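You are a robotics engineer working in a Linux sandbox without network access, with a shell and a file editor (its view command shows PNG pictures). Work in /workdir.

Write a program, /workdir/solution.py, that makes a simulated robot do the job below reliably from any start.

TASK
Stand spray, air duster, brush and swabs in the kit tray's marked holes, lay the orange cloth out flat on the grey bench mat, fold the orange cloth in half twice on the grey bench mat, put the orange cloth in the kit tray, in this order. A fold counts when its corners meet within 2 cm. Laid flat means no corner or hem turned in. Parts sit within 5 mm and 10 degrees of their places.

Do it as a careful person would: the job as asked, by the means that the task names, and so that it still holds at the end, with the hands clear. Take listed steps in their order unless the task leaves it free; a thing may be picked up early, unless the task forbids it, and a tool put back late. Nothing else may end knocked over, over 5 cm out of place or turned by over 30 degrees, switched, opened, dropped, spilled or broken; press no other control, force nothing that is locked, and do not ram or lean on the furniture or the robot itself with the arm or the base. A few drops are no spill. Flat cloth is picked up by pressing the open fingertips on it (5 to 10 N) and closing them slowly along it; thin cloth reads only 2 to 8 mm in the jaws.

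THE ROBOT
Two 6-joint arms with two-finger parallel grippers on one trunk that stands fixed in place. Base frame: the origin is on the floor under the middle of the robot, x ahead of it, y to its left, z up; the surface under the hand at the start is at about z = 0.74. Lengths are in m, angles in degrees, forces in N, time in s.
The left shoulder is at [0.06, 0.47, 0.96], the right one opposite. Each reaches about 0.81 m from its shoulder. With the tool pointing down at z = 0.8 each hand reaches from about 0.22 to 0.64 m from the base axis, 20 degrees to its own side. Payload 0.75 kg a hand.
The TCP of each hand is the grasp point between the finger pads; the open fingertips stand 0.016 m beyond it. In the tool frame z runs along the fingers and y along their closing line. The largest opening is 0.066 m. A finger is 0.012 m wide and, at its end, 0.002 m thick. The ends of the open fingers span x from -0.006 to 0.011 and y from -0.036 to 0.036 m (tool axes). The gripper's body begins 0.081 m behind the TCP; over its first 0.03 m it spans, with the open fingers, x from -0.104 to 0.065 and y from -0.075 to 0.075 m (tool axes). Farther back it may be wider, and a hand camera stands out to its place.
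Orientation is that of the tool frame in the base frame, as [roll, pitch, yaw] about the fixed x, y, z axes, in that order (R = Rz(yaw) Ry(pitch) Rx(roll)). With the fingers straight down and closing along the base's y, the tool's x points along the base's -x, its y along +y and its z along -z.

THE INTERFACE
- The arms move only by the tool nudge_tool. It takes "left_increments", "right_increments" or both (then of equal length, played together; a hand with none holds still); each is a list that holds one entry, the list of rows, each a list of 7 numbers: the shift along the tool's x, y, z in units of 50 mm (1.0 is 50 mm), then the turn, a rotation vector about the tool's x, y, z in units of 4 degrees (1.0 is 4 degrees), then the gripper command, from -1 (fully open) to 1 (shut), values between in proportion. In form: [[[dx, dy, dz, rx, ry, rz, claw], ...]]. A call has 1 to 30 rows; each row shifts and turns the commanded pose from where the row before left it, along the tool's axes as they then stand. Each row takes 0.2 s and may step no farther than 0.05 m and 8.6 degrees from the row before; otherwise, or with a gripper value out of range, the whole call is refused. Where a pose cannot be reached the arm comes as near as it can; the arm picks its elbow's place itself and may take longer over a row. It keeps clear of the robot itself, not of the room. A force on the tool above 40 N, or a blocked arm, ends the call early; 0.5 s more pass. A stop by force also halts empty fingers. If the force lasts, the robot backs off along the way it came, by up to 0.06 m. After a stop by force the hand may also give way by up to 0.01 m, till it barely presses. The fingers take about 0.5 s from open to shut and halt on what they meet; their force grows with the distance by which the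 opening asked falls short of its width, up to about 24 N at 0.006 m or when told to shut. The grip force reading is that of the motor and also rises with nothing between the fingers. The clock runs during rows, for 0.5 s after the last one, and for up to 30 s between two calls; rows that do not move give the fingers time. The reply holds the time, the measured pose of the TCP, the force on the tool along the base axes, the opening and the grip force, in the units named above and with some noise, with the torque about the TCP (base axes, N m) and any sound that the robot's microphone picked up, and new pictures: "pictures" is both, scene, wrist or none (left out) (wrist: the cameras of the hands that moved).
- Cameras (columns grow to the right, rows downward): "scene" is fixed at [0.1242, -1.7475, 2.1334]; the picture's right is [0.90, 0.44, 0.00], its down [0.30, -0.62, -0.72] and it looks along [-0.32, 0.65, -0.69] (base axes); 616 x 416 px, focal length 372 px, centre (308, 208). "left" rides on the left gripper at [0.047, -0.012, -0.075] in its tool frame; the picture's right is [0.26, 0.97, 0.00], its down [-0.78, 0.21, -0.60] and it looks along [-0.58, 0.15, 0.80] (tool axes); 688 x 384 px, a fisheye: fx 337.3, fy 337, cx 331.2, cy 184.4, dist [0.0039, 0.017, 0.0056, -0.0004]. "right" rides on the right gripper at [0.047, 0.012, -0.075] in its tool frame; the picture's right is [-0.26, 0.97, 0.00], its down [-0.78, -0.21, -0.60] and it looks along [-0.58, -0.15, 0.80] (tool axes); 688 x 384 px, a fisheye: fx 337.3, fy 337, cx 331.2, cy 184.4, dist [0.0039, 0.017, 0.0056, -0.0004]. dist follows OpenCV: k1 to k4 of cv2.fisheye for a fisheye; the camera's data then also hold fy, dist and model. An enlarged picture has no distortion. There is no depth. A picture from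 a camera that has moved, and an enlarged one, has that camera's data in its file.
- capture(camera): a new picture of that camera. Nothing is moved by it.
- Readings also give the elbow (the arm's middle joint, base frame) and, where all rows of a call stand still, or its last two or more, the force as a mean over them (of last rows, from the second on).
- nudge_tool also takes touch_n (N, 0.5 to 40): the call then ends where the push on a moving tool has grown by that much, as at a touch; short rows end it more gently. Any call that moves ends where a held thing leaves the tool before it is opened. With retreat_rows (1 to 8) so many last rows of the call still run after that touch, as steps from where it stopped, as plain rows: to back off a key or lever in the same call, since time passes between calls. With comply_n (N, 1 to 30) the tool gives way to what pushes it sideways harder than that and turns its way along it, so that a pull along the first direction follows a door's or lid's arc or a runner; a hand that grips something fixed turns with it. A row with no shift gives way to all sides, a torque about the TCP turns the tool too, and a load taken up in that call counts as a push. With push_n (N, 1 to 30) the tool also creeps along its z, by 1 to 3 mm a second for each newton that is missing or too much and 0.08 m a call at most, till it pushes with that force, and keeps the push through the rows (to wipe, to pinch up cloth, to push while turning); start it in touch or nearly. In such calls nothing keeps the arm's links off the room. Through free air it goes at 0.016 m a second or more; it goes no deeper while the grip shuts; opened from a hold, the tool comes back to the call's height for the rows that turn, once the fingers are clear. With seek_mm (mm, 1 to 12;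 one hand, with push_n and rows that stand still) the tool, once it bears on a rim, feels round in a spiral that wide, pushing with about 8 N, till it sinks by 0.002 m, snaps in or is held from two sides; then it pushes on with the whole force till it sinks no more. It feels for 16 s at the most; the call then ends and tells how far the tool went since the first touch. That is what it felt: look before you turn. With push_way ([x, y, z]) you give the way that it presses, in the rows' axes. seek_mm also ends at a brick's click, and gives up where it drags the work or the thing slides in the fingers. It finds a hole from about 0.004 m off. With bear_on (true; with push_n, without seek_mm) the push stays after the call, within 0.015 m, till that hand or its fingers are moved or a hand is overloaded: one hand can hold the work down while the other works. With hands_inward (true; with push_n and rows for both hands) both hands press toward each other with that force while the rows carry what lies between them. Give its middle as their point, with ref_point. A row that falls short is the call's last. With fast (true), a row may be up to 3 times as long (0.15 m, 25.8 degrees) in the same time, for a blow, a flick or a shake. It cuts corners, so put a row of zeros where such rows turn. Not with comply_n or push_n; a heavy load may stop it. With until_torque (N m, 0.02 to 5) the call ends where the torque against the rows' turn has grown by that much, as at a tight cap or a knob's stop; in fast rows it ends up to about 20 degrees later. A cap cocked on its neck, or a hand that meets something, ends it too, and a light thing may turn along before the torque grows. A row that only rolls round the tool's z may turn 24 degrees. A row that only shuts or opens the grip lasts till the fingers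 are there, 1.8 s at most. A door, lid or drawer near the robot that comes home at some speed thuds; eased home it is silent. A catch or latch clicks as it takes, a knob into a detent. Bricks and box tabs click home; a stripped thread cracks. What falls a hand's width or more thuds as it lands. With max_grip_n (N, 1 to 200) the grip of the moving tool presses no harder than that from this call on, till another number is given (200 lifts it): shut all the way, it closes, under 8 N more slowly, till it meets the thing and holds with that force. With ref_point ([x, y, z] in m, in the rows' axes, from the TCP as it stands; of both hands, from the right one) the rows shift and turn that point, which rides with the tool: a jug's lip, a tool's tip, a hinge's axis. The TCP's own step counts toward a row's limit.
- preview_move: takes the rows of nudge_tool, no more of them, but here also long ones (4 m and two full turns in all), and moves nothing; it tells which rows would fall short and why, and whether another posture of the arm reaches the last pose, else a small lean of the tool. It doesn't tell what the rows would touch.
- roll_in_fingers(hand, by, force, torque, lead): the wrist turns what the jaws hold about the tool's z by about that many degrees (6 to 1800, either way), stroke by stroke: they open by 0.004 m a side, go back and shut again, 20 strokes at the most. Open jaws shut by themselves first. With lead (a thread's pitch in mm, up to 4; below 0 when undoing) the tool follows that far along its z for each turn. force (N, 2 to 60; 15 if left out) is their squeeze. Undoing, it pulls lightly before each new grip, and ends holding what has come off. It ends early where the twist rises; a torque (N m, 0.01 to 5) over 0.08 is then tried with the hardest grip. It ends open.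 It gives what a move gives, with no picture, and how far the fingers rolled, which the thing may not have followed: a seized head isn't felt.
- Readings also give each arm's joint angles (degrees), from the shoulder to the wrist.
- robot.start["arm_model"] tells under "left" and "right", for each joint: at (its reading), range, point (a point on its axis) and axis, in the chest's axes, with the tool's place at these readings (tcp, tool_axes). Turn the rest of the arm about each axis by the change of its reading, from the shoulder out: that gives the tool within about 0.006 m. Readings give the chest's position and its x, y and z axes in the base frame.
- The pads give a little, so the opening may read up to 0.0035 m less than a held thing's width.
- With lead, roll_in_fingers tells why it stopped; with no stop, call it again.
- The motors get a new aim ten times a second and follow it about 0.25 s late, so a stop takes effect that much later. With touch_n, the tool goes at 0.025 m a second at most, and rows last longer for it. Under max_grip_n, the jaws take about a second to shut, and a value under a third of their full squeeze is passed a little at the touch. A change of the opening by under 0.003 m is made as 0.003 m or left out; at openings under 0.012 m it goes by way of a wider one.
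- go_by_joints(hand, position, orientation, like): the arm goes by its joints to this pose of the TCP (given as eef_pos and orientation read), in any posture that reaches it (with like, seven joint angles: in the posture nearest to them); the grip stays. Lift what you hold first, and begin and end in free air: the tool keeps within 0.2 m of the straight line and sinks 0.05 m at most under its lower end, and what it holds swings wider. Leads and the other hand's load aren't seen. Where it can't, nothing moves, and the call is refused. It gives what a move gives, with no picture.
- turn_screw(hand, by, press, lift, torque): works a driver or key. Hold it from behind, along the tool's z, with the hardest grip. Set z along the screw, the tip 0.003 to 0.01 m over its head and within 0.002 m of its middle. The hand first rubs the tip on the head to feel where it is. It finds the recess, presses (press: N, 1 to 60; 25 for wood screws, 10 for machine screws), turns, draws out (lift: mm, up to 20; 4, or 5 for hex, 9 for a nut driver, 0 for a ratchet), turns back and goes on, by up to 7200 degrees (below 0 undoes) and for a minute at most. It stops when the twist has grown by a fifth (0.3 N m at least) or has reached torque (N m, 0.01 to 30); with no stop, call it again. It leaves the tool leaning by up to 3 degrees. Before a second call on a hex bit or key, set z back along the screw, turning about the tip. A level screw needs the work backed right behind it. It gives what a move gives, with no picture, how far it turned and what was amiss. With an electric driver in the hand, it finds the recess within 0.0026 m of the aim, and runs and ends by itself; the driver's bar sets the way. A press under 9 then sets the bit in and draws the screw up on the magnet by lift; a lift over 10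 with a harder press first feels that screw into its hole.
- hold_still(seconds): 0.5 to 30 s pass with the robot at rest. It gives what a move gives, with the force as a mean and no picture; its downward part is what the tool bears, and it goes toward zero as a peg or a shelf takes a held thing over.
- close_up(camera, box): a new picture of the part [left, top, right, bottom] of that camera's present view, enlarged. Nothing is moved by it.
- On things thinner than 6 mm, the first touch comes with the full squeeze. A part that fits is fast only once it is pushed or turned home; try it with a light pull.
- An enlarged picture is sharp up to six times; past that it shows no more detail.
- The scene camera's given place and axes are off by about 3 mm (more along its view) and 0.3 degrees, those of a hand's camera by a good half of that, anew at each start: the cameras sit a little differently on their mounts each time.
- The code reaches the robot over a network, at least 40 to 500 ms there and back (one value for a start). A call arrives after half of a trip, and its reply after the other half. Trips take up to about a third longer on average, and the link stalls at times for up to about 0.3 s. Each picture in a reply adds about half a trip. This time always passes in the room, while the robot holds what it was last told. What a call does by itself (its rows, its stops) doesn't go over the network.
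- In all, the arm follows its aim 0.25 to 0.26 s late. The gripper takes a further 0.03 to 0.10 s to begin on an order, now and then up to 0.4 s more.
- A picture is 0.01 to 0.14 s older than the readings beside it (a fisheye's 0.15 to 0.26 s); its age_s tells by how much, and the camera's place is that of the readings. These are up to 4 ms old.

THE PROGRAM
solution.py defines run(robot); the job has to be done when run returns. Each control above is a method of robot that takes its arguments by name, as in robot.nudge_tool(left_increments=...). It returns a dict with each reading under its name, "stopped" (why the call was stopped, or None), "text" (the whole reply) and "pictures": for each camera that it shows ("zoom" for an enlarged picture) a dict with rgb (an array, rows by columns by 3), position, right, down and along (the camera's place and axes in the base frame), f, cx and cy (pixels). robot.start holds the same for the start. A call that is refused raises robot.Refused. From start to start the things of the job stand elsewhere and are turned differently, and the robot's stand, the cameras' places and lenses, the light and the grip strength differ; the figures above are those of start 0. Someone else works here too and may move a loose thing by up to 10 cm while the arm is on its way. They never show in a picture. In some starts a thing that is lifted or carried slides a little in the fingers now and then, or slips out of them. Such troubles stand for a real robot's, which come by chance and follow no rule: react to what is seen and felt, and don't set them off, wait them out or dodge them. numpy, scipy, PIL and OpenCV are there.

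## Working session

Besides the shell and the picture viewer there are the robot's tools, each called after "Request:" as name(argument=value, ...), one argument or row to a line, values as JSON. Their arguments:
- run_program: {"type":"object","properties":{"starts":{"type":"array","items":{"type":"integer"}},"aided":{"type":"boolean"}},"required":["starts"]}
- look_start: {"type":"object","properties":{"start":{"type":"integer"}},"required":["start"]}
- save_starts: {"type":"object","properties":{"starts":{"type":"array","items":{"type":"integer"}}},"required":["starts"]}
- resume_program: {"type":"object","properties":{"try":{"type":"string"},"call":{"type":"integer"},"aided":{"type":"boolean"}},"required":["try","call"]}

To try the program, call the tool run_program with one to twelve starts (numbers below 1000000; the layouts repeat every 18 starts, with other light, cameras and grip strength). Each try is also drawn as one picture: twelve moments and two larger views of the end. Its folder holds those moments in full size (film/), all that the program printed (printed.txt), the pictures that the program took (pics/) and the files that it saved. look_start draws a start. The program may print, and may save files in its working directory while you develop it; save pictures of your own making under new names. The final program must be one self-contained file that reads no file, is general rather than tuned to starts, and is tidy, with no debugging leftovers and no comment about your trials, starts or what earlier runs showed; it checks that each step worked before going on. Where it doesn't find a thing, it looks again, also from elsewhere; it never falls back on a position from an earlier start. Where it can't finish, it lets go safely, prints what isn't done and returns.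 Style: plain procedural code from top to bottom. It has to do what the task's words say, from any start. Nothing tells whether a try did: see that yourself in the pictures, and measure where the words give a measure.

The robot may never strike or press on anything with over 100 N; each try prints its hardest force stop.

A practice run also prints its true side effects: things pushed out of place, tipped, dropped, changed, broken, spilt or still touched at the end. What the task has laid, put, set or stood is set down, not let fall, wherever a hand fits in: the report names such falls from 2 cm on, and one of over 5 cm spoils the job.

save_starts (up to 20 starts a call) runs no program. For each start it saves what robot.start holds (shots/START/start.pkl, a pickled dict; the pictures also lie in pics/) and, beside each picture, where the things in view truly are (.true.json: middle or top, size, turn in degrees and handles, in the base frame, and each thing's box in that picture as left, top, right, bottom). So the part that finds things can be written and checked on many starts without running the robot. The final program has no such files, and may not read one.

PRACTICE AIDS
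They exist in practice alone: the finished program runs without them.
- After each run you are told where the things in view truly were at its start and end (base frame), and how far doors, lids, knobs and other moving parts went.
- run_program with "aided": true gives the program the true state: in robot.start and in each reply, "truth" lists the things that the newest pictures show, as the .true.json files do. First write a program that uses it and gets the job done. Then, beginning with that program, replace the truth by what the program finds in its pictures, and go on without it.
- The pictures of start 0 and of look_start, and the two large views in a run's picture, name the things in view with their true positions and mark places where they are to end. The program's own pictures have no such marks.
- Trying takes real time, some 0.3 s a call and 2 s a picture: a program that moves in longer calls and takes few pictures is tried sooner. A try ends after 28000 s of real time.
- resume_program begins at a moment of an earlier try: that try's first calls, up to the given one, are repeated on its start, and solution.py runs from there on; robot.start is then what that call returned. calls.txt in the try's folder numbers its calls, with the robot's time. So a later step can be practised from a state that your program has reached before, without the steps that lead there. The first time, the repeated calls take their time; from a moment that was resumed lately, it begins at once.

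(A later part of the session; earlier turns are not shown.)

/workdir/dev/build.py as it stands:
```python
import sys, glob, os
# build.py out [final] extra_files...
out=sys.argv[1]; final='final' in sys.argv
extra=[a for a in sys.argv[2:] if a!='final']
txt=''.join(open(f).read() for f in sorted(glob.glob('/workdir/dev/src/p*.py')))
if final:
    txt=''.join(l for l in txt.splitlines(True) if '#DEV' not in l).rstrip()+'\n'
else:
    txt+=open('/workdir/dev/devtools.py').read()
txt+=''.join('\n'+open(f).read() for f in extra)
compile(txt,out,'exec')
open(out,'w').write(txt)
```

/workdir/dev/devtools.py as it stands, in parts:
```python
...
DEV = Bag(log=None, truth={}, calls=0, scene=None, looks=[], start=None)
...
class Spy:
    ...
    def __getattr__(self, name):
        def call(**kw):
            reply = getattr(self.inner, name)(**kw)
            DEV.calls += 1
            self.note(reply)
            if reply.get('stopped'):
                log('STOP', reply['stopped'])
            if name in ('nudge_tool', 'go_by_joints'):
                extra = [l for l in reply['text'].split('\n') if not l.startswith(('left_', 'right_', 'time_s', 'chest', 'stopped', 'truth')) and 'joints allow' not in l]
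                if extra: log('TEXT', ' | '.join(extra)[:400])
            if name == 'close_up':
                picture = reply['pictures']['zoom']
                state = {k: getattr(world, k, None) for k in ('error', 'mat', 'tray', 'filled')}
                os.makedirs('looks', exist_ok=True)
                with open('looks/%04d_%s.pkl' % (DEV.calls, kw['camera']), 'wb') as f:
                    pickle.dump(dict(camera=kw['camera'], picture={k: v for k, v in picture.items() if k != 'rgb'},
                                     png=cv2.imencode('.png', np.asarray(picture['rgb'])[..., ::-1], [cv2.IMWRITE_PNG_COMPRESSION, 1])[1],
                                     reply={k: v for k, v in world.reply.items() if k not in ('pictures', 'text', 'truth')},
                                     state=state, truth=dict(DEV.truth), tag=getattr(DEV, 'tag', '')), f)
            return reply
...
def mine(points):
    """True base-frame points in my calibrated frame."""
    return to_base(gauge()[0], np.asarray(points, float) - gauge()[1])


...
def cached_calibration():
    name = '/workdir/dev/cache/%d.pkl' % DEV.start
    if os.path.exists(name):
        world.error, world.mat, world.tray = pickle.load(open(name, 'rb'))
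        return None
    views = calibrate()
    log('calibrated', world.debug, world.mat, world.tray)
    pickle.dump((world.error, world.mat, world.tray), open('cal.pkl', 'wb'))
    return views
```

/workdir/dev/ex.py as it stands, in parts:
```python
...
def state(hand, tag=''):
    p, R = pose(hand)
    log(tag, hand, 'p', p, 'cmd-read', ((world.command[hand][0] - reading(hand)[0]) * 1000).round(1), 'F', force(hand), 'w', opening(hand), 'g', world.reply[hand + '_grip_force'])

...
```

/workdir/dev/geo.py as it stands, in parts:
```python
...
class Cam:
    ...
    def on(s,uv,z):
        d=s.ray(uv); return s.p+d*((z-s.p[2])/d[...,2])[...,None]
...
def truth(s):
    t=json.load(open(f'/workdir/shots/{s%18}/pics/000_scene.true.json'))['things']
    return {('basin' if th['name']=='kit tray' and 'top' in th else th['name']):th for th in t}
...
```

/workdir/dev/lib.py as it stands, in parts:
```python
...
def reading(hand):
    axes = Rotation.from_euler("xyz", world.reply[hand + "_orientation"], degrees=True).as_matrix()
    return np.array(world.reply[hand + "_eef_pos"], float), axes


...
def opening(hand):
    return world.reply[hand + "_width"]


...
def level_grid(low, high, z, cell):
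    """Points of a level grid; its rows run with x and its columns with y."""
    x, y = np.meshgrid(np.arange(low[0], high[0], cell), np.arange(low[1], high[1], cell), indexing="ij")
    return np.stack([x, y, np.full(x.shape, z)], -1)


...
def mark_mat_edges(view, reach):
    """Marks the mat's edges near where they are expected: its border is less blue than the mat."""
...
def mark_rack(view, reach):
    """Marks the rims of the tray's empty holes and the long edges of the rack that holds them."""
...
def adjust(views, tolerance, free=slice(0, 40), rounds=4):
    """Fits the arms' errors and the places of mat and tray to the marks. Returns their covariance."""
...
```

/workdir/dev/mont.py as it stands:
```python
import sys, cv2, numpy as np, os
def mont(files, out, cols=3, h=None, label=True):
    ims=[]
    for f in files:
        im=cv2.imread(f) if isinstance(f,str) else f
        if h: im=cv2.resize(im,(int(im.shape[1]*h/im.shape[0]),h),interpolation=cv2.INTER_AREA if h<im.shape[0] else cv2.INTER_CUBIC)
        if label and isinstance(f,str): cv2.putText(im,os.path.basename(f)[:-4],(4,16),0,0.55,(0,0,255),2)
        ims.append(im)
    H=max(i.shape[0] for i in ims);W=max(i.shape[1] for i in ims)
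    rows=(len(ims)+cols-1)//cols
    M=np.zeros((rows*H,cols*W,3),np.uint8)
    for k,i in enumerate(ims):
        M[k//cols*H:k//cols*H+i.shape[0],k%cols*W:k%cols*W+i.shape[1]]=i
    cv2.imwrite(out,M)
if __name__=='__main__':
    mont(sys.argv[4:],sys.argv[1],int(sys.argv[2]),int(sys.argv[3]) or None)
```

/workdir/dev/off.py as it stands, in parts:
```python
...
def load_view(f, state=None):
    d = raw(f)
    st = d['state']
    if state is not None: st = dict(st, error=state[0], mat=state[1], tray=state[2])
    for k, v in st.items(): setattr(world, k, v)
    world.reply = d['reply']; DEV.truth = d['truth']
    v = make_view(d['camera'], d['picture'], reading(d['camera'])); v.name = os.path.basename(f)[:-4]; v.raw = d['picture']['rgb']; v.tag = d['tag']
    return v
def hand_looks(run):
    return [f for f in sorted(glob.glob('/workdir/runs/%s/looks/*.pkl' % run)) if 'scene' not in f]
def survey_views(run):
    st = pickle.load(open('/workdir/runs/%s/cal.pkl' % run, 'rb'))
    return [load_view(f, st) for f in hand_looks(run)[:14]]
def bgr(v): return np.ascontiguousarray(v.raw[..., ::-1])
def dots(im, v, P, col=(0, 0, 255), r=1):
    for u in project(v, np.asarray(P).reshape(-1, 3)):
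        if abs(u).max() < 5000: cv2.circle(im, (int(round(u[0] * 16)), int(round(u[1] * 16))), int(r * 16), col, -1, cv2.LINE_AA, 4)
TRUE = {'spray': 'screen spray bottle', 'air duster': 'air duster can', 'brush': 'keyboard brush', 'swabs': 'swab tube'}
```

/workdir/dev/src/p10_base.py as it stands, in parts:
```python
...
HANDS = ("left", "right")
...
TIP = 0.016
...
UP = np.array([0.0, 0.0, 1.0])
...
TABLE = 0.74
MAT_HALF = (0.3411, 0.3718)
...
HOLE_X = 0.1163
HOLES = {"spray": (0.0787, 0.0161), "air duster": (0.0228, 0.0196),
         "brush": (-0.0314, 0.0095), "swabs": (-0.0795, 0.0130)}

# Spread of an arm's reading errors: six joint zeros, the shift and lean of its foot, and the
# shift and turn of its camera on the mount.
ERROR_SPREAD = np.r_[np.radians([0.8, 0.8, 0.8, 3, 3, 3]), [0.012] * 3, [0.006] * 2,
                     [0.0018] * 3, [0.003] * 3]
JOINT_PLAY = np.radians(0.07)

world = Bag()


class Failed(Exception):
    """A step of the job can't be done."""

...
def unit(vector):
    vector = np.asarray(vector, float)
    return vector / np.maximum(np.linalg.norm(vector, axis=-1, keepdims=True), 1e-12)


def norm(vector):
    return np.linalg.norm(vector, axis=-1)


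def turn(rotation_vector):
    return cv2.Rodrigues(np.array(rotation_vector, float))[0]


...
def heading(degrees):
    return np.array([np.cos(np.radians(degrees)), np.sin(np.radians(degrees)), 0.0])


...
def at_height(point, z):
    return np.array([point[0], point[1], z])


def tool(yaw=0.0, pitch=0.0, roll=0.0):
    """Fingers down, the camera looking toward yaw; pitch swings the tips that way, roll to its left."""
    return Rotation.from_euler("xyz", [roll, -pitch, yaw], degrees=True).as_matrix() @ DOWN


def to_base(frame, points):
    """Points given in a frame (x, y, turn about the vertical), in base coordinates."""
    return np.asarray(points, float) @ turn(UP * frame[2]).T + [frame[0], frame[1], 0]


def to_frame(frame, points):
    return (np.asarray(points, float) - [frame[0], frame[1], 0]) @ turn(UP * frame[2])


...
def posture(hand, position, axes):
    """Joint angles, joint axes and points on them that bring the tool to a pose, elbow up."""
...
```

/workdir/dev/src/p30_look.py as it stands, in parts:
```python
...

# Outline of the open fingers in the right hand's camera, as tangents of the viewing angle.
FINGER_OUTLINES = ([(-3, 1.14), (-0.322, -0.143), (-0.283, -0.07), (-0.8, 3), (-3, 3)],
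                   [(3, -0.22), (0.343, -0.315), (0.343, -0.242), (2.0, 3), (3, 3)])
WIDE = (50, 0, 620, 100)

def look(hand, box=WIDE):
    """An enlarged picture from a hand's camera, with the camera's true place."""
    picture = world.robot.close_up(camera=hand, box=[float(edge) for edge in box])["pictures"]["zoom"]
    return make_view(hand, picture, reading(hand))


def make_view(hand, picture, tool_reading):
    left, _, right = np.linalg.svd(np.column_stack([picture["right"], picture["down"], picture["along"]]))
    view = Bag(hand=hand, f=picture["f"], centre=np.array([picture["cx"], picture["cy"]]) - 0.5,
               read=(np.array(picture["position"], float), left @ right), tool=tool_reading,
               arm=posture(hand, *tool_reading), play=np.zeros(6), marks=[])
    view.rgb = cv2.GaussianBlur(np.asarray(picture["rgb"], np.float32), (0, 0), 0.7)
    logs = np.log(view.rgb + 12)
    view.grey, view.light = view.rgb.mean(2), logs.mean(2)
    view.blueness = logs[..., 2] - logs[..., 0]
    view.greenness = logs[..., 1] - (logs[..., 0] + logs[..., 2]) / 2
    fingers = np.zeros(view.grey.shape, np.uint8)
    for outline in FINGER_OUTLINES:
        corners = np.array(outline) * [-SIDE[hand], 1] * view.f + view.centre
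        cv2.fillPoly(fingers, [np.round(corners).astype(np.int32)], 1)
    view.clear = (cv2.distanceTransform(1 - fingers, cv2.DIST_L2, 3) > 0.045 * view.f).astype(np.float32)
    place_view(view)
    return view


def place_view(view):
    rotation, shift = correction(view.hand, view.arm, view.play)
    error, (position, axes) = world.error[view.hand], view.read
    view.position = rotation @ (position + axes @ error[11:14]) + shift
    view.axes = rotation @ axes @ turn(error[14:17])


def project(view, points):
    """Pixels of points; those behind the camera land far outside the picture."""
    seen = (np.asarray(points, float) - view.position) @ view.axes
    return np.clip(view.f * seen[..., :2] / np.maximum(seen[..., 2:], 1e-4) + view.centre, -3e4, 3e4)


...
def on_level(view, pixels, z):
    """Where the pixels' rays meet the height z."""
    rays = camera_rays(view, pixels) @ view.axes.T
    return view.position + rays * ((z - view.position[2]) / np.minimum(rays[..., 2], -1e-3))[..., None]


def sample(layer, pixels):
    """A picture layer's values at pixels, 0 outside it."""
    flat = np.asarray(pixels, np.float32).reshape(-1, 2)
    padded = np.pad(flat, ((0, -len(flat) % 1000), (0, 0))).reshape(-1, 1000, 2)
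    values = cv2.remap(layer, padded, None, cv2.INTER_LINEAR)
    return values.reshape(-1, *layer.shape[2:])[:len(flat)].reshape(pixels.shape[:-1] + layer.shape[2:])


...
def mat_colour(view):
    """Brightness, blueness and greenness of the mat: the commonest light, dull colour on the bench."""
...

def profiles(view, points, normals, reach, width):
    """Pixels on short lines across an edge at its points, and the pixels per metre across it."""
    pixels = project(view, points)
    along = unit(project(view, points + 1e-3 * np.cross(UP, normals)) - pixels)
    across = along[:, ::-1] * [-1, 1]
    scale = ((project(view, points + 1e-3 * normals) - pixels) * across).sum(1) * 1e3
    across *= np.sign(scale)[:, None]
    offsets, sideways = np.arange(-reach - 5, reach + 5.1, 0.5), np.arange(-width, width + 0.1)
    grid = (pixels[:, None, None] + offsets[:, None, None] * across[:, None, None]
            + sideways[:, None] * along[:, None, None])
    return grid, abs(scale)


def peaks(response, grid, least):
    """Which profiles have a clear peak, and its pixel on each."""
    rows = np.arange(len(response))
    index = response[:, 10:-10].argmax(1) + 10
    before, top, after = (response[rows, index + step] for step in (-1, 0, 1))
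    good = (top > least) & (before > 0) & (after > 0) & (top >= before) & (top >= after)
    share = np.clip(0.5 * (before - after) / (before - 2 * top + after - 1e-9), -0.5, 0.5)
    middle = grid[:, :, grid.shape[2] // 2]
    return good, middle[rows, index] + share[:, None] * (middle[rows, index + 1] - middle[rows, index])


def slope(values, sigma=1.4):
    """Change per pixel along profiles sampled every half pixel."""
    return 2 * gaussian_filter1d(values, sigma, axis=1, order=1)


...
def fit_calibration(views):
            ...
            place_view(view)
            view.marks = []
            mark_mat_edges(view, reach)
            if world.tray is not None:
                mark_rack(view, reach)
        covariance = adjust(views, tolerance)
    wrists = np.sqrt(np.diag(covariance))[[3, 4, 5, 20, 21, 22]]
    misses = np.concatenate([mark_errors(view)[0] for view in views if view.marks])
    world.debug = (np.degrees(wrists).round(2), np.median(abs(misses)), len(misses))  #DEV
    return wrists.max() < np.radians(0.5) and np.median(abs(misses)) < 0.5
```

View /workdir/dev/m.png

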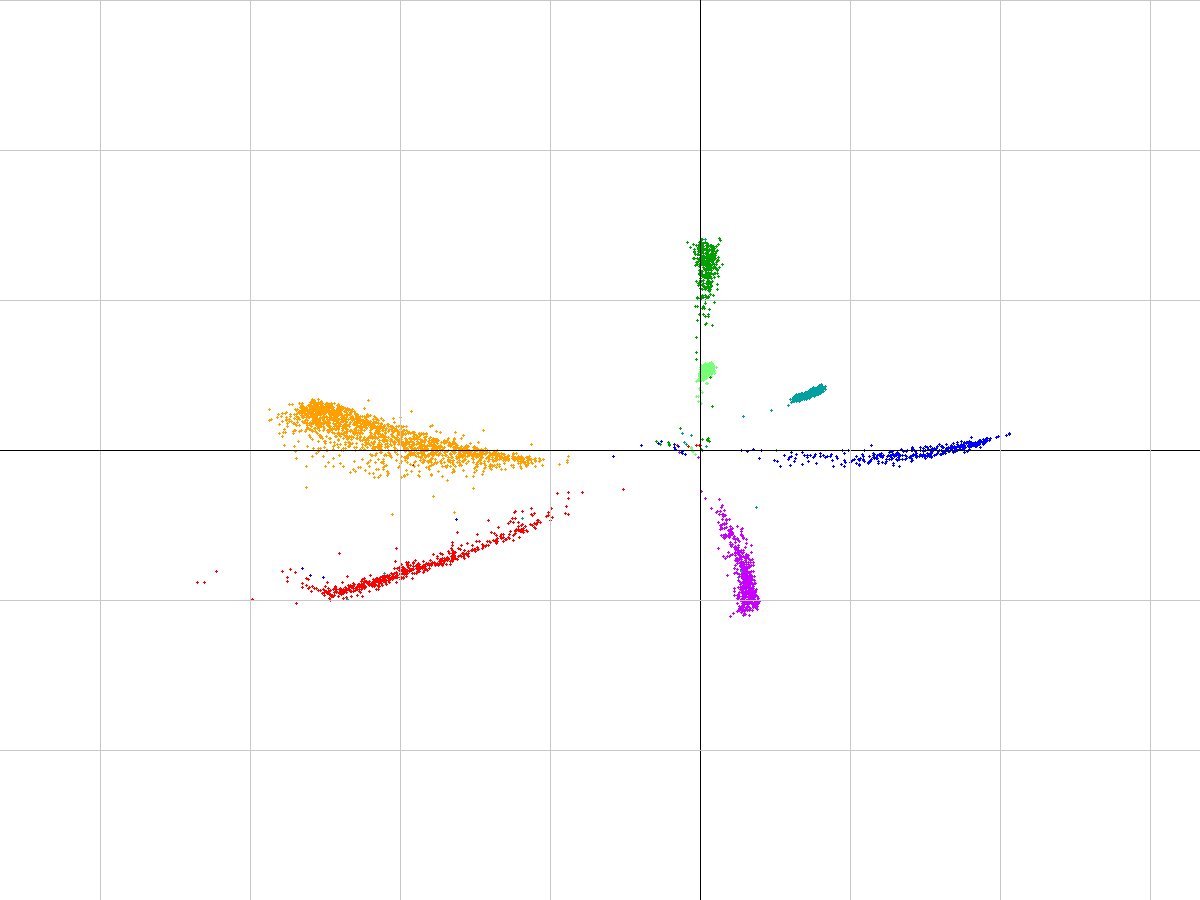

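```bash
cd /workdir/dev && python3 - <<'E'
s=open('src/p10_base.py').read()
s=s.replace('''HOLES = {"spray": (0.0787, 0.0161), "air duster": (0.0228, 0.0196),
         "brush": (-0.0314, 0.0095), "swabs": (-0.0795, 0.0130)}
''','''HOLES = {"spray": (0.0787, 0.0161), "air duster": (0.0228, 0.0196),
         "brush": (-0.0314, 0.0095), "swabs": (-0.0795, 0.0130)}
PLATFORM_FRONT, PLATFORM_TOP = 0.185, 0.848

# Each item is a cylinder with a coloured band and a cap on top; it is gripped this high over its foot.
ITEMS = {"spray": Bag(radius=0.0148, band=(0.012, 0.069), cap=0.009, height=0.110, grip=0.060),
         "air duster": Bag(radius=0.018, band=(0.005, 0.090), cap=0.012, height=0.124, grip=0.074),
         "brush": Bag(radius=0.008, band=(0.0, 0.063), cap=0.009, height=0.097, grip=0.059),
         "swabs": Bag(radius=0.0118, band=(0.005, 0.064), cap=0.013, height=0.086, grip=0.074)}

# Colours: direction in the plane of blueness and greenness, how narrow it is, and the least strength.
COLOURS = {"spray": (-1, 2.5, 0.15), "air duster": (200, 4.0, 0.15), "brush": (88, 2.0, 0.33),
           "swabs": (287, 2.0, 0.11), "cloth": (177, 2.2, 0.22)}
''')
open('src/p10_base.py','w').write(s)

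s=open('src/p30_look.py').read()
a=s.index('# Outline of the open fingers'); b=s.index('WIDE =')
s=s[:a]+'''# Corners of a finger in the tool's axes; y counts outward from its pad.
FINGER = np.array([(x, y, z) for xs, ys, z in (((-0.002, 0.009), (0, 0.003), TIP), ((-0.03, 0.034), (0, 0.03), -0.047))
                   for x in xs for y in ys])
'''+s[b:]
s=s.replace("WIDE = (50, 0, 620, 100)","WIDE, NEAR = (50, 0, 620, 100), (150, 0, 520, 60)")
s=s.replace("return make_view(hand, picture, reading(hand))","return make_view(hand, picture)")
s=s.replace("def make_view(hand, picture, tool_reading):","def make_view(hand, picture):")
s=s.replace("""left @ right), tool=tool_reading,
               arm=posture(hand, *tool_reading), play=np.zeros(6), marks=[])""","""left @ right), tool=reading(hand),
               arm=posture(hand, *reading(hand)), play=np.zeros(6), marks=[], tints={})""")
a=s.index('    fingers = np.zeros(view.grey.shape'); b=s.index('def place_view')
s=s[:a]+'''    fingers = np.zeros(view.grey.shape, np.uint8)
    view.position, view.axes = view.read
    for side in (-1, 1):
        corners = view.tool[0] + ((FINGER + [0, opening(hand) / 2, 0]) * [1, side, 1]) @ view.tool[1].T
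        cv2.fillConvexPoly(fingers, cv2.convexHull(np.round(project(view, corners)).astype(np.int32)), 1)
    view.clear = (cv2.distanceTransform(1 - fingers, cv2.DIST_L2, 3) > 0.035 * view.f).astype(np.float32)
    place_view(view)
    return view


'''+s[b:]
a=s.index('def profiles('); b=s.index('def peaks(')
s=s[:a]+'''def profiles(view, points, normals, reach, width, tangents=None):
    """Pixels on short lines across an edge at its points, and the pixels per metre across it."""
    pixels = project(view, points)
    tangents = np.cross(UP, normals) if tangents is None else tangents
    along = unit(project(view, points + 1e-3 * tangents) - pixels)
    across = along[:, ::-1] * [-1, 1]
    scale = ((project(view, points + 1e-3 * normals) - pixels) * across).sum(1) * 1e3
    across *= np.where(scale < 0, -1, 1)[:, None]
    offsets, sideways = np.arange(-reach - 5, reach + 5.1, 0.5), np.arange(-width, width + 0.1)
    grid = (pixels[:, None, None] + offsets[:, None, None] * across[:, None, None]
            + sideways[:, None] * along[:, None, None])
    return grid, abs(scale)


'''+s[b:]
s=s.replace('''def profiles(view''','''def tint(view, name):
    """How strongly each pixel has a thing's colour; it counts as that colour from 1 on."""
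    if name not in view.tints:
        angle, narrow, least = COLOURS[name]
        x, y, _ = heading(angle).astype(np.float32)
        blue, green = view.blueness - world.cast[view.hand][1], view.greenness - world.cast[view.hand][2]
        view.tints[name] = ((x * blue + y * green - narrow * abs(x * green - y * blue)) / least).astype(np.float32)
    return view.tints[name]


def profiles(view''')
s=s.replace('''    world.debug = (''','''    world.cast = {hand: np.median([mat_colour(view) for view in views if view.hand == hand], 0) for hand in HANDS}
    world.debug = (''')
open('src/p30_look.py','w').write(s)

s=open('off.py').read()
s=s.replace("make_view(d['camera'], d['picture'], reading(d['camera']))","make_view(d['camera'], d['picture'])")
s=s.replace("""    if state is not None: st = dict(st, error=state[0], mat=state[1], tray=state[2])""","""    if state is not None: st = dict(st, error=state[0], mat=state[1], tray=state[2])
    if st.get('cast') is None: st.pop('cast', 0)""")
s=s.replace("""    return [load_view(f, st) for f in hand_looks(run)[:14]]""","""    V = [load_view(f, st) for f in hand_looks(run)[:14]]
    world.cast = {hand: np.median([mat_colour(view) for view in V if view.hand == hand], 0) for hand in HANDS}
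    return V""")
open('off.py','w').write(s)
s=open('devtools.py').read()
s=s.replace("('error', 'mat', 'tray', 'filled')}","('error', 'mat', 'tray', 'filled', 'cast', 'places', 'held')}")
s=s.replace("world.error, world.mat, world.tray = pickle","world.error, world.mat, world.tray, world.cast = pickle").replace("pickle.dump((world.error, world.mat, world.tray)","pickle.dump((world.error, world.mat, world.tray, world.cast)")
open('devtools.py','w').write(s)
E
cat > src/p40_things.py <<'E'
# ---------------------------------------------------------------- finding the items
# An item's place is its foot and the direction of its axis.

STANDING = np.array([0.02, 0.02, 1e-4, 1e-3, 1e-3, 1e-3])
LYING = np.array([0.02, 0.02, 1e-3, 0.01, 0.01, 0.3])
LOOSE = np.array([0.01, 0.01, 0.01, 0.1, 0.1, 0.1])


def facing(place, view, radius):
    """Directions from an item's axis toward the camera and across, and the angle to its outline."""
    foot, axis = place
    toward = view.position - foot
    toward = toward - (toward @ axis) * axis
    return unit(toward), np.cross(axis, unit(toward)), np.arccos(min(radius / max(norm(toward), 1e-6), 0.95))


def on_item(place, view, radius, heights, shares):
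    """Points of a cylinder's visible side and its normals; shares of -1 and 1 are on its outline."""
    toward, across, edge = facing(place, view, radius)
    heights, shares = (values.reshape(-1, 1) for values in np.meshgrid(heights, shares))
    normals = np.cos(shares * edge) * toward + np.sin(shares * edge) * across
    return place[0] + heights * place[1] + radius * normals, normals


def band_outline(name, place, view):
    """Points round the coloured band as the camera sees it, with outward normals and tangents."""
    item, axis = ITEMS[name], place[1]
    sides, outward = on_item(place, view, item.radius, np.linspace(*np.add(item.band, (0.004, -0.004)), 14), (-1, 1))
    ends, round_ = on_item(place, view, item.radius, item.band, np.linspace(-0.6, 0.6, 6))
    return (np.vstack([sides, ends]), np.vstack([outward, np.tile([-axis, axis], (6, 1))]),
            np.vstack([np.tile(axis, (len(sides), 1)), np.cross(axis, round_)]))


def likeness(name, place, views):
    """How many views' worth of the item's colour is seen where its band would be, and not beside it."""
    item, total = ITEMS[name], 0.0
    heights = np.linspace(*np.add(item.band, (0.004, -0.004)), 8)
    for view in views:
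        inside = project(view, on_item(place, view, item.radius, heights, (-0.5, 0, 0.5))[0])
        beside = project(view, on_item(place, view, item.radius + 0.005, heights, (-1, 1))[0])
        seen = [sample(view.clear, pixels) > 0.99 for pixels in (inside, beside)]
        coloured = [sample(tint(view, name), pixels) > 1 for pixels in (inside, beside)]
        length = min(norm(inside[0] - inside[7]) / 20, 1)
        total += length * (np.mean(seen[0] * (1.3 * coloured[0] - 0.3)) - np.mean(seen[1] * coloured[1]))
    return total


def shifted(name, place, change):
    middle = np.mean(ITEMS[name].band)
    axis = turn(change[3:]) @ place[1]
    return place[0] + middle * (place[1] - axis) + change[:3], axis


def fit_item(name, place, views, spread, reaches=(0.008, 0.003, 0.0015)):
    """The place at which the band's outline fits the views, and how many points of it were found."""
    change, count = np.zeros(6), 0
    for reach in reaches:
        found = []
        for view in views:
            points, normals, tangents = band_outline(name, shifted(name, place, change * spread), view)
            scale = view.f / norm(points.mean(0) - view.position)
            grid, _ = profiles(view, points, normals, max(2, round(reach * scale)), 1, tangents)
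            colour = np.maximum(sample(tint(view, name), grid).mean(2), 0)
            good, pixels = peaks(-slope(colour, 2.0) * (np.roll(colour, 5, 1) > 1), grid, 0.12)
            good &= (sample(view.clear, pixels) > 0.99) & (sample(view.clear, grid[:, 10:-10, 1]).mean(1) > 0.6)
            good &= norm(grid[:, 0, 1] - grid[:, -1, 1]) > 1
            if good.any():
                found.append((view, good, pixels[good], unit(grid[good, -1, 1] - grid[good, 0, 1])))

        def misses(guess):
            trial = shifted(name, place, guess * spread)
            return np.concatenate([guess] + [
                ((project(view, band_outline(name, trial, view)[0][good]) - pixels) * normals).sum(1)
                for view, good, pixels, normals in found])

        if not found:
            return place, 0
        result = least_squares(misses, change, loss="soft_l1" if reach > 0.002 else "cauchy", max_nfev=12)
        change, count = result.x, int((abs(result.fun[6:]) < 2).sum())
    return shifted(name, place, change * spread), count


def cap_contrast(name, place, views):
    """How clear an outline there is where the item's cap would be, and a gap in the colour under it."""
    item, total = ITEMS[name], 0.0
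    for view in views:
        points, normals = on_item(place, view, item.cap, item.height - np.linspace(0.004, 0.015, 5), (-1, 1))
        grid, _ = profiles(view, points, normals, 2, 1, np.tile(place[1], (len(points), 1)))
        edges = sum(abs(slope(sample(layer, grid).mean(2))) for layer in (view.light, view.blueness, view.greenness))
        gap = project(view, on_item(place, view, item.radius, [item.band[1] + 0.0025], (-0.3, 0, 0.3))[0])
        if min(sample(view.clear, grid).min(), sample(view.clear, gap).min()) > 0.99:
            total += np.minimum(edges[:, 8:-8].max(1) / 0.05, 1).mean() - (sample(tint(view, name), gap) > 1.5).mean()
    return total


def guessed_places(name, views):
    """Places, standing or lying, that the patches of an item's colour suggest."""
    item, guesses = ITEMS[name], []
    middle = np.mean(item.band)
    for view in views:
        mask = cv2.morphologyEx(((tint(view, name) > 1) * view.clear).astype(np.uint8), cv2.MORPH_CLOSE, np.ones((5, 5)))
        _, labels, stats, centres = cv2.connectedComponentsWithStats(mask)
        for label in 1 + np.argsort(-stats[1:, 4])[:4]:
            point = on_level(view, centres[label], TABLE + middle)
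            if stats[label, 4] < 40 or (abs(to_frame(world.mat, point)[:2]) > np.add(MAT_HALF, 0.12)).any():
                continue
            back = unit(at_height(point - view.position, 0)) * 0.7 * item.radius
            guesses += [((at_height(point + back, level), UP), STANDING) for level in (TABLE,)]
            patch = on_level(view, np.argwhere(labels == label)[::3, ::-1], TABLE + 1.3 * item.radius)
            along = np.linalg.svd(patch - patch.mean(0), full_matrices=False)[2][0]
            centre = at_height(patch.mean(0), TABLE + item.radius)
            guesses += [((centre - middle * axis, axis), LYING) for axis in (along, -along)]
    return guesses


def find_item(name, views):
    """The item's place as the views show it, or None."""
    guesses = sorted(guessed_places(name, views), key=lambda guess: -likeness(name, guess[0], views))
    fits = []
    for spread, many in ((STANDING, 2), (LYING, 2)):
        for place, _ in [guess for guess in guesses if guess[1] is spread][:many]:
            place, count = fit_item(name, place, views, spread)
            if count >= 15:
                fits.append((likeness(name, place, views) * (1 if spread is STANDING else 0.85), place))
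        if fits and guesses[0][1] is STANDING and max(fit[0] for fit in fits) > 1.5:
            break
    best = max((fit[0] for fit in fits), default=0)
    if best < 0.5:
        return None
    return max((place for score, place in fits if score > 0.7 * best and (place[1][2] > 0.5 or score > 0.85 * best)),
               key=lambda place: (likeness(name, place, views) if place[1][2] > 0.5 else 0.85 * best)
               + 0.01 * cap_contrast(name, place, views))


E
cat > an12.py <<'E'
from off import *
from geo import truth
import time
survey_views('006_start13')
V = [load_view(f) for f in hand_looks('009_start13')]
DEV.truth = truth(13)
ims = []
for name, ks in (('spray', (0, 1)), ('brush', (0, 2, 3)), ('swabs', (4, 5)), ('air duster', (6, 7))):
    W = [V[k] for k in ks]
    c = at_height(mine(DEV.truth[TRUE[name]]['centre']), TABLE)
    it = ITEMS[name]
    for rnd in range(2):
        place, n = fit_item(name, (c, UP), W, STANDING)
        found = []
        for view in W:
            points, normals, tangents = band_outline(name, place, view)
            grid, _ = profiles(view, points, normals, 6, 1, tangents)
            colour = np.maximum(sample(tint(view, name), grid).mean(2), 0)
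            good, pixels = peaks(-slope(colour, 2.0) * (np.roll(colour, 5, 1) > 1), grid, 0.12)
            good &= sample(view.clear, grid).min((1, 2)) > .99
            found.append((view, good, pixels[good], unit(grid[good, -1, 1] - grid[good, 0, 1])))
        def mis(x):
            it.radius = x[2]; it.band = (x[3], x[4])
            return np.concatenate([((project(view, band_outline(name, (at_height(x, TABLE), UP), view)[0][good]) - pixels) * normals).sum(1) for view, good, pixels, normals in found])
        r = least_squares(mis, [*place[0][:2], it.radius, *it.band], loss='cauchy', x_scale=1e-3); mis(r.x)
    print(name, (r.x[:2] - c[:2]) * 1000, r.x[2:] * 1000, np.median(abs(r.fun)), len(r.fun), n)
    for view, good, pixels, _ in found[-2:]:
        im = bgr(view); im[view.clear < 1] //= 2
        dots(im, view, band_outline(name, (at_height(r.x, TABLE), UP), view)[0], (0, 255, 255), 2)
        for p in pixels: cv2.circle(im, tuple(int(round(q)) for q in p), 1, (0, 0, 255), -1)
        ims.append(im)
mont(ims, 'm.png', 4, 480)
E
python3 an12.py
```

```text
spray [-2.2569  1.8623] [15.3523 17.1147 71.727 ] 0.47750695580543356 68 55
brush [-0.6495  1.4746] [ 8.6949  1.7176 65.7886] 0.3203502439987051 105 106
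swabs [-1.5939  2.7783] [11.9302 11.0416 67.8415] 0.8331779897333423 47 38
air duster [-5.1457  0.9058] [18.5034 13.8935 96.2158] 0.2521990712225202 67 65
```

View /workdir/dev/m.png

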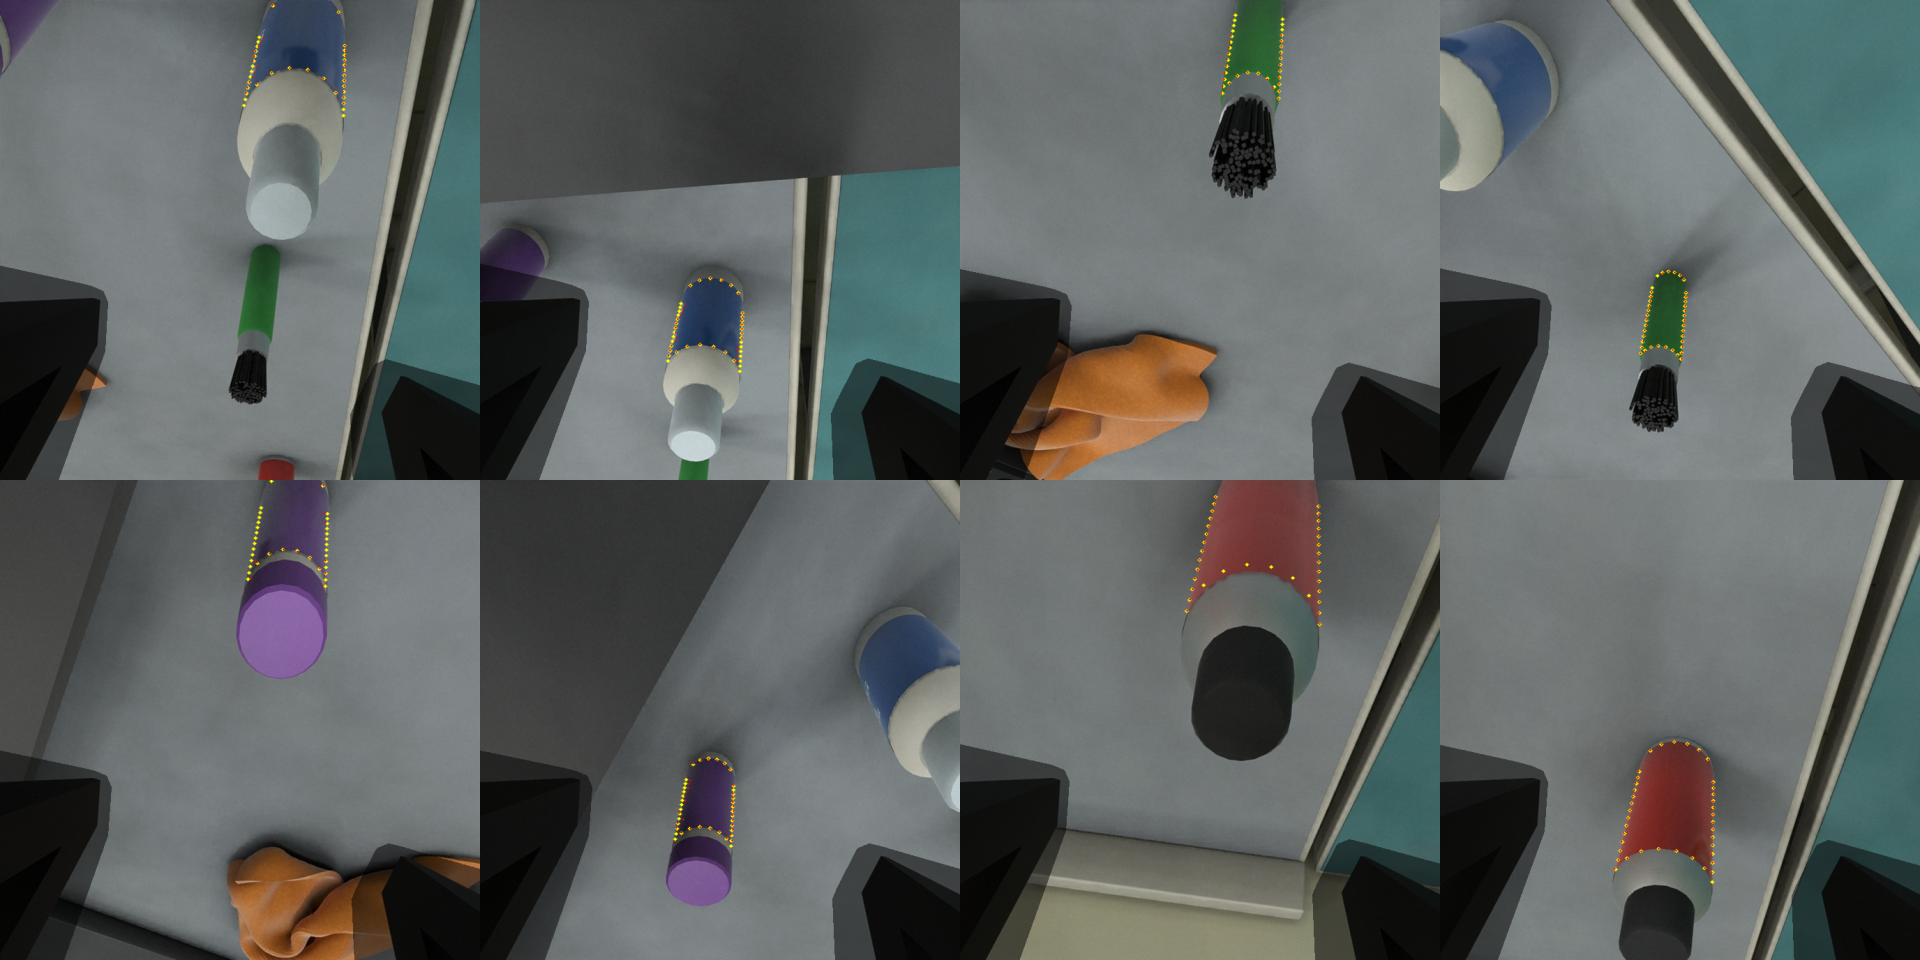

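```bash
cd /workdir/dev && cat > an13.py <<'E'
from off import *
from geo import truth
import time
res = {n: [] for n in ITEMS}
start = {n: (ITEMS[n].radius, ITEMS[n].band) for n in ITEMS}
for s in (1, 2, 3, 4, 5, 7, 8, 9, 10, 11, 12, 13):
    V = survey_views('006_start%d' % s); DEV.truth = truth(s)
    pickle.dump((world.error, world.mat, world.tray, world.cast), open('cache/%d.pkl' % s, 'wb'))
    for v in V: v.marks = []; mark_mat_edges(v, 3); mark_rack(v, 3)
    adjust(V, 0.5)
    line = []
    for name, it in ITEMS.items():
        it.radius, it.band = start[name]
        c = at_height(mine(DEV.truth[TRUE[name]]['centre']), TABLE)
        t = time.time(); place = find_item(name, V); t = time.time() - t
        if place is None or place[1][2] < .9: line.append('%s NONE %s' % (name, place)); continue
        line.append('%s %.1fs L%.1f' % (((place[0] - c)[:2] * 1000).round(1), t, likeness(name, place, V)))
        found = []
        for view in V:
            points, normals, tangents = band_outline(name, place, view)
            grid, _ = profiles(view, points, normals, 3, 1, tangents)
            colour = np.maximum(sample(tint(view, name), grid).mean(2), 0)
            good, pixels = peaks(-slope(colour, 2.0) * (np.roll(colour, 5, 1) > 1), grid, 0.12)
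            good &= sample(view.clear, grid).min((1, 2)) > .99
            found.append((view, good, pixels[good], unit(grid[good, -1, 1] - grid[good, 0, 1])))
        def mis(x):
            it.radius = x[2]; it.band = (x[3], x[4])
            return np.concatenate([((project(view, band_outline(name, (at_height(x, TABLE), UP), view)[0][good]) - pixels) * normals).sum(1) for view, good, pixels, normals in found])
        r = least_squares(mis, [*place[0][:2], it.radius, *it.band], loss='cauchy', x_scale=1e-3)
        res[name].append([*(r.x[:2] - c[:2]), *r.x[2:]])
    print(s, ' | '.join(line))
for n in res: print(n, (np.median(res[n], 0) * 1000).round(2), (np.std(res[n], 0) * 1000).round(2))
E
python3 an13.py; for s in 28 46 64; do rm cache/$s.pkl; done
```

```text
1 [-0.2  1.7] 0.6s L4.3 | [0.3 1.7] 0.7s L4.0 | [-0.2  2.1] 0.6s L7.3 | [0.3 0.4] 0.8s L6.6
2 [-0.5  1.2] 0.4s L3.2 | [0.4 1.4] 0.8s L8.1 | [0.4 1.3] 0.8s L1.3 | [0.3 1.2] 0.7s L7.1
3 [0.9 0.8] 0.6s L4.3 | [1.  1.8] 0.6s L4.1 | [1.3 1.5] 0.6s L3.1 | [0.3 1.6] 0.6s L6.2
4 [0.1 1.2] 0.6s L4.6 | [0.1 1.6] 0.5s L6.4 | [-0.6  0.5] 0.5s L3.7 | [ 1.5 -3.5] 0.6s L5.0
5 [-0.4  2.9] 0.6s L3.6 | [-0.5  1.5] 0.6s L6.9 | [-1.4  2.2] 0.5s L3.5 | [-0.5  3.5] 0.7s L5.7
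7 [0.2 0.7] 0.7s L4.1 | [-0.1  1.8] 0.5s L5.1 | [-0.3  1.6] 0.6s L4.5 | [0.4 2.4] 0.8s L6.8
8 [-0.2  1.7] 0.6s L3.9 | [-0.7  1.1] 0.7s L6.1 | [-1.   0.8] 0.6s L5.3 | [-2.9 14.6] 0.8s L1.3
9 [0.  1.6] 0.5s L3.3 | [0.1 1.3] 0.7s L8.9 | [0.8 1.2] 0.6s L4.5 | [1.2 1.1] 0.4s L4.8
10 [-0.8  0.5] 0.6s L3.3 | [0.3 1.5] 0.5s L6.7 | [-1.9  1.4] 0.4s L3.9 | swabs NONE (array([0.4198, 0.2314, 0.7477]), array([-0.0159,  0.9892,  0.1455]))
11 [0.3 1.4] 0.6s L3.6 | [-0.1 -0. ] 0.7s L6.5 | [1.4 0.9] 0.4s L4.2 | [2.  1.8] 0.6s L5.8
12 [1.3 2.2] 0.8s L8.1 | [0.6 1.8] 0.6s L5.5 | [1.1 1.9] 0.8s L6.5 | [0.8 1.3] 0.7s L6.0
13 [-0.7  2.2] 0.6s L4.5 | [0.4 1.5] 0.5s L5.8 | [-0.2  1.2] 0.7s L5.6 | [-0.7  1. ] 0.6s L3.4
spray [ 0.02  1.25 15.08 13.75 67.35] [0.52 0.75 0.28 1.83 1.63]
air duster [ 0.    1.44 18.69  5.46 90.88] [0.33 0.36 0.39 0.57 0.64]
brush [-0.18  1.13  8.5   0.79 64.08] [0.86 0.51 0.12 0.97 1.12]
swabs [ 0.16  1.21 11.69  7.59 63.37] [0.99 3.85 0.4  2.44 1.59]
```

```bash
cd /workdir/dev && python3 - <<'E'
s=open('src/p10_base.py').read()
a=s.index('# Each item is'); b=s.index('# Colours:')
s=s[:a]+'''# Each item is a cylinder with a coloured band and a cap; its colour goes up to "dyed", and it is
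# gripped at "grip" over its foot.
ITEMS = {"spray": Bag(radius=0.0151, band=(0.0135, 0.068), dyed=0.068, cap=0.009, height=0.110, grip=0.060),
         "air duster": Bag(radius=0.0186, band=(0.0055, 0.091), dyed=0.091, cap=0.012, height=0.124, grip=0.074),
         "brush": Bag(radius=0.0085, band=(0.0005, 0.064), dyed=0.064, cap=0.009, height=0.097, grip=0.059),
         "swabs": Bag(radius=0.0119, band=(0.007, 0.064), dyed=0.086, cap=0.013, height=0.086, grip=0.074)}

'''+s[b:]
open('src/p10_base.py','w').write(s)

s=open('src/p40_things.py').read()
a=s.index('def facing('); b=s.index('def band_outline')
s=s[:a]+'''def on_item(place, view, radius, heights, shares):
    """Points of a cylinder's visible side and their normals; shares of -1 and 1 are on its outline."""
    foot, axis = (np.asarray(part, float)[..., None, :] for part in place)
    toward = view.position - foot
    toward = toward - (toward * axis).sum(-1, keepdims=True) * axis
    edge = np.arccos(np.minimum(radius / np.maximum(norm(toward), 1e-6), 0.95))[..., None]
    heights, shares = (values.reshape(-1, 1) for values in np.meshgrid(heights, shares))
    normals = np.cos(shares * edge) * unit(toward) + np.sin(shares * edge) * np.cross(axis, unit(toward))
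    return foot + heights * axis + radius * normals, normals


'''+s[b:]
a=s.index('def likeness('); b=s.index('def shifted')
s=s[:a]+'''def likeness(name, places, views):
    """How many views' worth of the item's colour is seen where it would be, and not round about."""
    item, total = ITEMS[name], 0.0
    heights = np.linspace(item.band[0] + 0.003, item.dyed - 0.003, 8)
    for view in views:
        parts = [project(view, on_item(places, view, *part)[0]) for part in (
            (item.radius, heights, (-0.5, 0, 0.5)), (item.radius + 0.005, heights[1::2], (-1, 1)),
            (item.radius, [item.band[0] - 0.008], (-0.3, 0.3)))]
        seen = [sample(view.clear, pixels) > 0.99 for pixels in parts]
        inside, beside, below = (sample(tint(view, name), pixels) > 1 for pixels in parts)
        length = np.minimum(norm(parts[0][..., 0, :] - parts[0][..., 7, :]) / 20, 1)
        total += length * (np.mean(seen[0] * (1.3 * inside - 0.3), -1) - np.mean(seen[1] & beside, -1)
                           - 0.3 * np.mean(seen[2] & below, -1))
    return total


'''+s[b:]
a=s.index('def guessed_places(')
s=s[:a]+'''def best_guess(name, views, level, axes, many):
    """The likeliest place with the middle of the item's colour at this level and one of these axes."""
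    item = ITEMS[name]
    reach = np.add(MAT_HALF, 0.1)
    points = to_base(world.mat, level_grid(-reach, reach, level, 0.004)).reshape(-1, 3)
    hits = 0
    for view in views:
        patches = cv2.blur(((tint(view, name) > 1) * view.clear).astype(np.float32), (7, 7))
        hits = hits + sample(patches, project(view, points))
    points = points[np.argsort(-hits)[:many]]
    axes = np.repeat(axes, many, 0)
    feet = np.tile(points, (len(axes) // many, 1)) - axes * (item.band[0] + item.dyed) / 2
    scores = likeness(name, (feet, axes), views)
    return scores.max(), (feet[scores.argmax()], axes[scores.argmax()])


def find_item(name, views):
    """The item's place, standing or lying, as the views show it, or None."""
    item = ITEMS[name]
    middle = (item.band[0] + item.dyed) / 2
    upright, place = best_guess(name, views, TABLE + middle, [UP], 1500)
    fallen, (foot, axis) = best_guess(name, views, TABLE + item.radius, [heading(a) for a in range(0, 180, 12)], 150)
    if max(upright, fallen) < 0.4:
        return None
    if upright > 0.85 * fallen:
        place, count = fit_item(name, place, views, STANDING, (0.004, 0.002))
        return place if count >= 12 else None
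    fits = [fit_item(name, guess, views, LYING, (0.006, 0.003, 0.002))
            for guess in ((foot, axis), (foot + 2 * middle * axis, -axis))]
    place, count = max(fits, key=lambda fit: cap_contrast(name, fit[0], views))
    return place if count >= 12 else None


'''
open('src/p40_things.py','w').write(s)
E
python3 an13.py
```

```text
1 [0.1 1. ] 0.5s L4.2 | [-0.7  1.4] 0.5s L3.8 | [-0.2  1.9] 0.5s L6.9 | [0.2 0.4] 0.5s L6.3
2 [-0.5  0.8] 0.4s L3.2 | [0.  1.3] 0.5s L8.1 | [-0.2  1. ] 0.5s L1.2 | [0.2 1.3] 0.4s L6.6
3 [0.5 1.2] 0.5s L4.3 | [0.3 1.4] 0.4s L3.9 | [0.7 1.4] 0.4s L3.0 | [0.8 1.8] 0.5s L5.9
4 [0.  1.3] 0.5s L4.5 | [0.1 1.9] 0.4s L6.4 | [-0.6  0.6] 0.5s L3.4 | [0.4 0.6] 0.5s L6.4
5 [-1.   1.8] 0.4s L3.8 | [-0.5  1.4] 0.5s L6.8 | [-1.1  2.2] 0.4s L3.2 | [0.4 0.7] 0.5s L5.2
7 [0.1 1.1] 0.4s L4.1 | [0.2 2.1] 0.4s L5.1 | [-0.2  1.5] 0.5s L4.3 | [0.2 2.3] 0.4s L6.2
8 [-0.4  1.3] 0.5s L3.9 | [-0.3  0.8] 0.5s L6.0 | [-1.   0.8] 0.5s L5.1 | [-0.5  1. ] 0.4s L3.7
9 [0.  1.1] 0.4s L3.4 | [0.3 1.3] 0.5s L8.9 | [0.9 1.2] 0.5s L4.3 | [1.4 1.1] 0.4s L4.4
10 [-1.2  0.9] 0.4s L3.2 | [0.2 1.5] 0.5s L6.7 | [-1.6  0.9] 0.4s L3.6 | [-0.7  1.2] 0.5s L6.6
11 [0.2 1.4] 0.4s L3.9 | [-0.1  0.9] 0.4s L5.5 | [1.2 0.7] 0.4s L4.0 | [1. 1.] 0.4s L5.4
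12 [0.6 1.7] 0.5s L8.1 | [0.7 1.2] 0.4s L5.4 | [1.  2.1] 0.6s L6.2 | [0.8 1.4] 0.5s L5.8
13 [-0.8  1.5] 0.5s L4.4 | [0.4 1.5] 0.4s L5.8 | [-0.2  1. ] 0.6s L5.2 | [0.2 0.9] 0.4s L3.7
spray [ 0.04  1.15 15.13 13.82 67.32] [0.53 0.71 0.3  1.76 1.95]
air duster [-0.09  1.43 18.71  5.64 90.93] [0.39 0.34 0.38 0.6  0.7 ]
brush [-0.2   1.17  8.53  0.85 64.71] [0.83 0.5  0.12 0.96 1.13]
swabs [ 0.18  1.14 11.93  7.77 63.1 ] [0.59 0.51 0.35 0.98 1.32]
```

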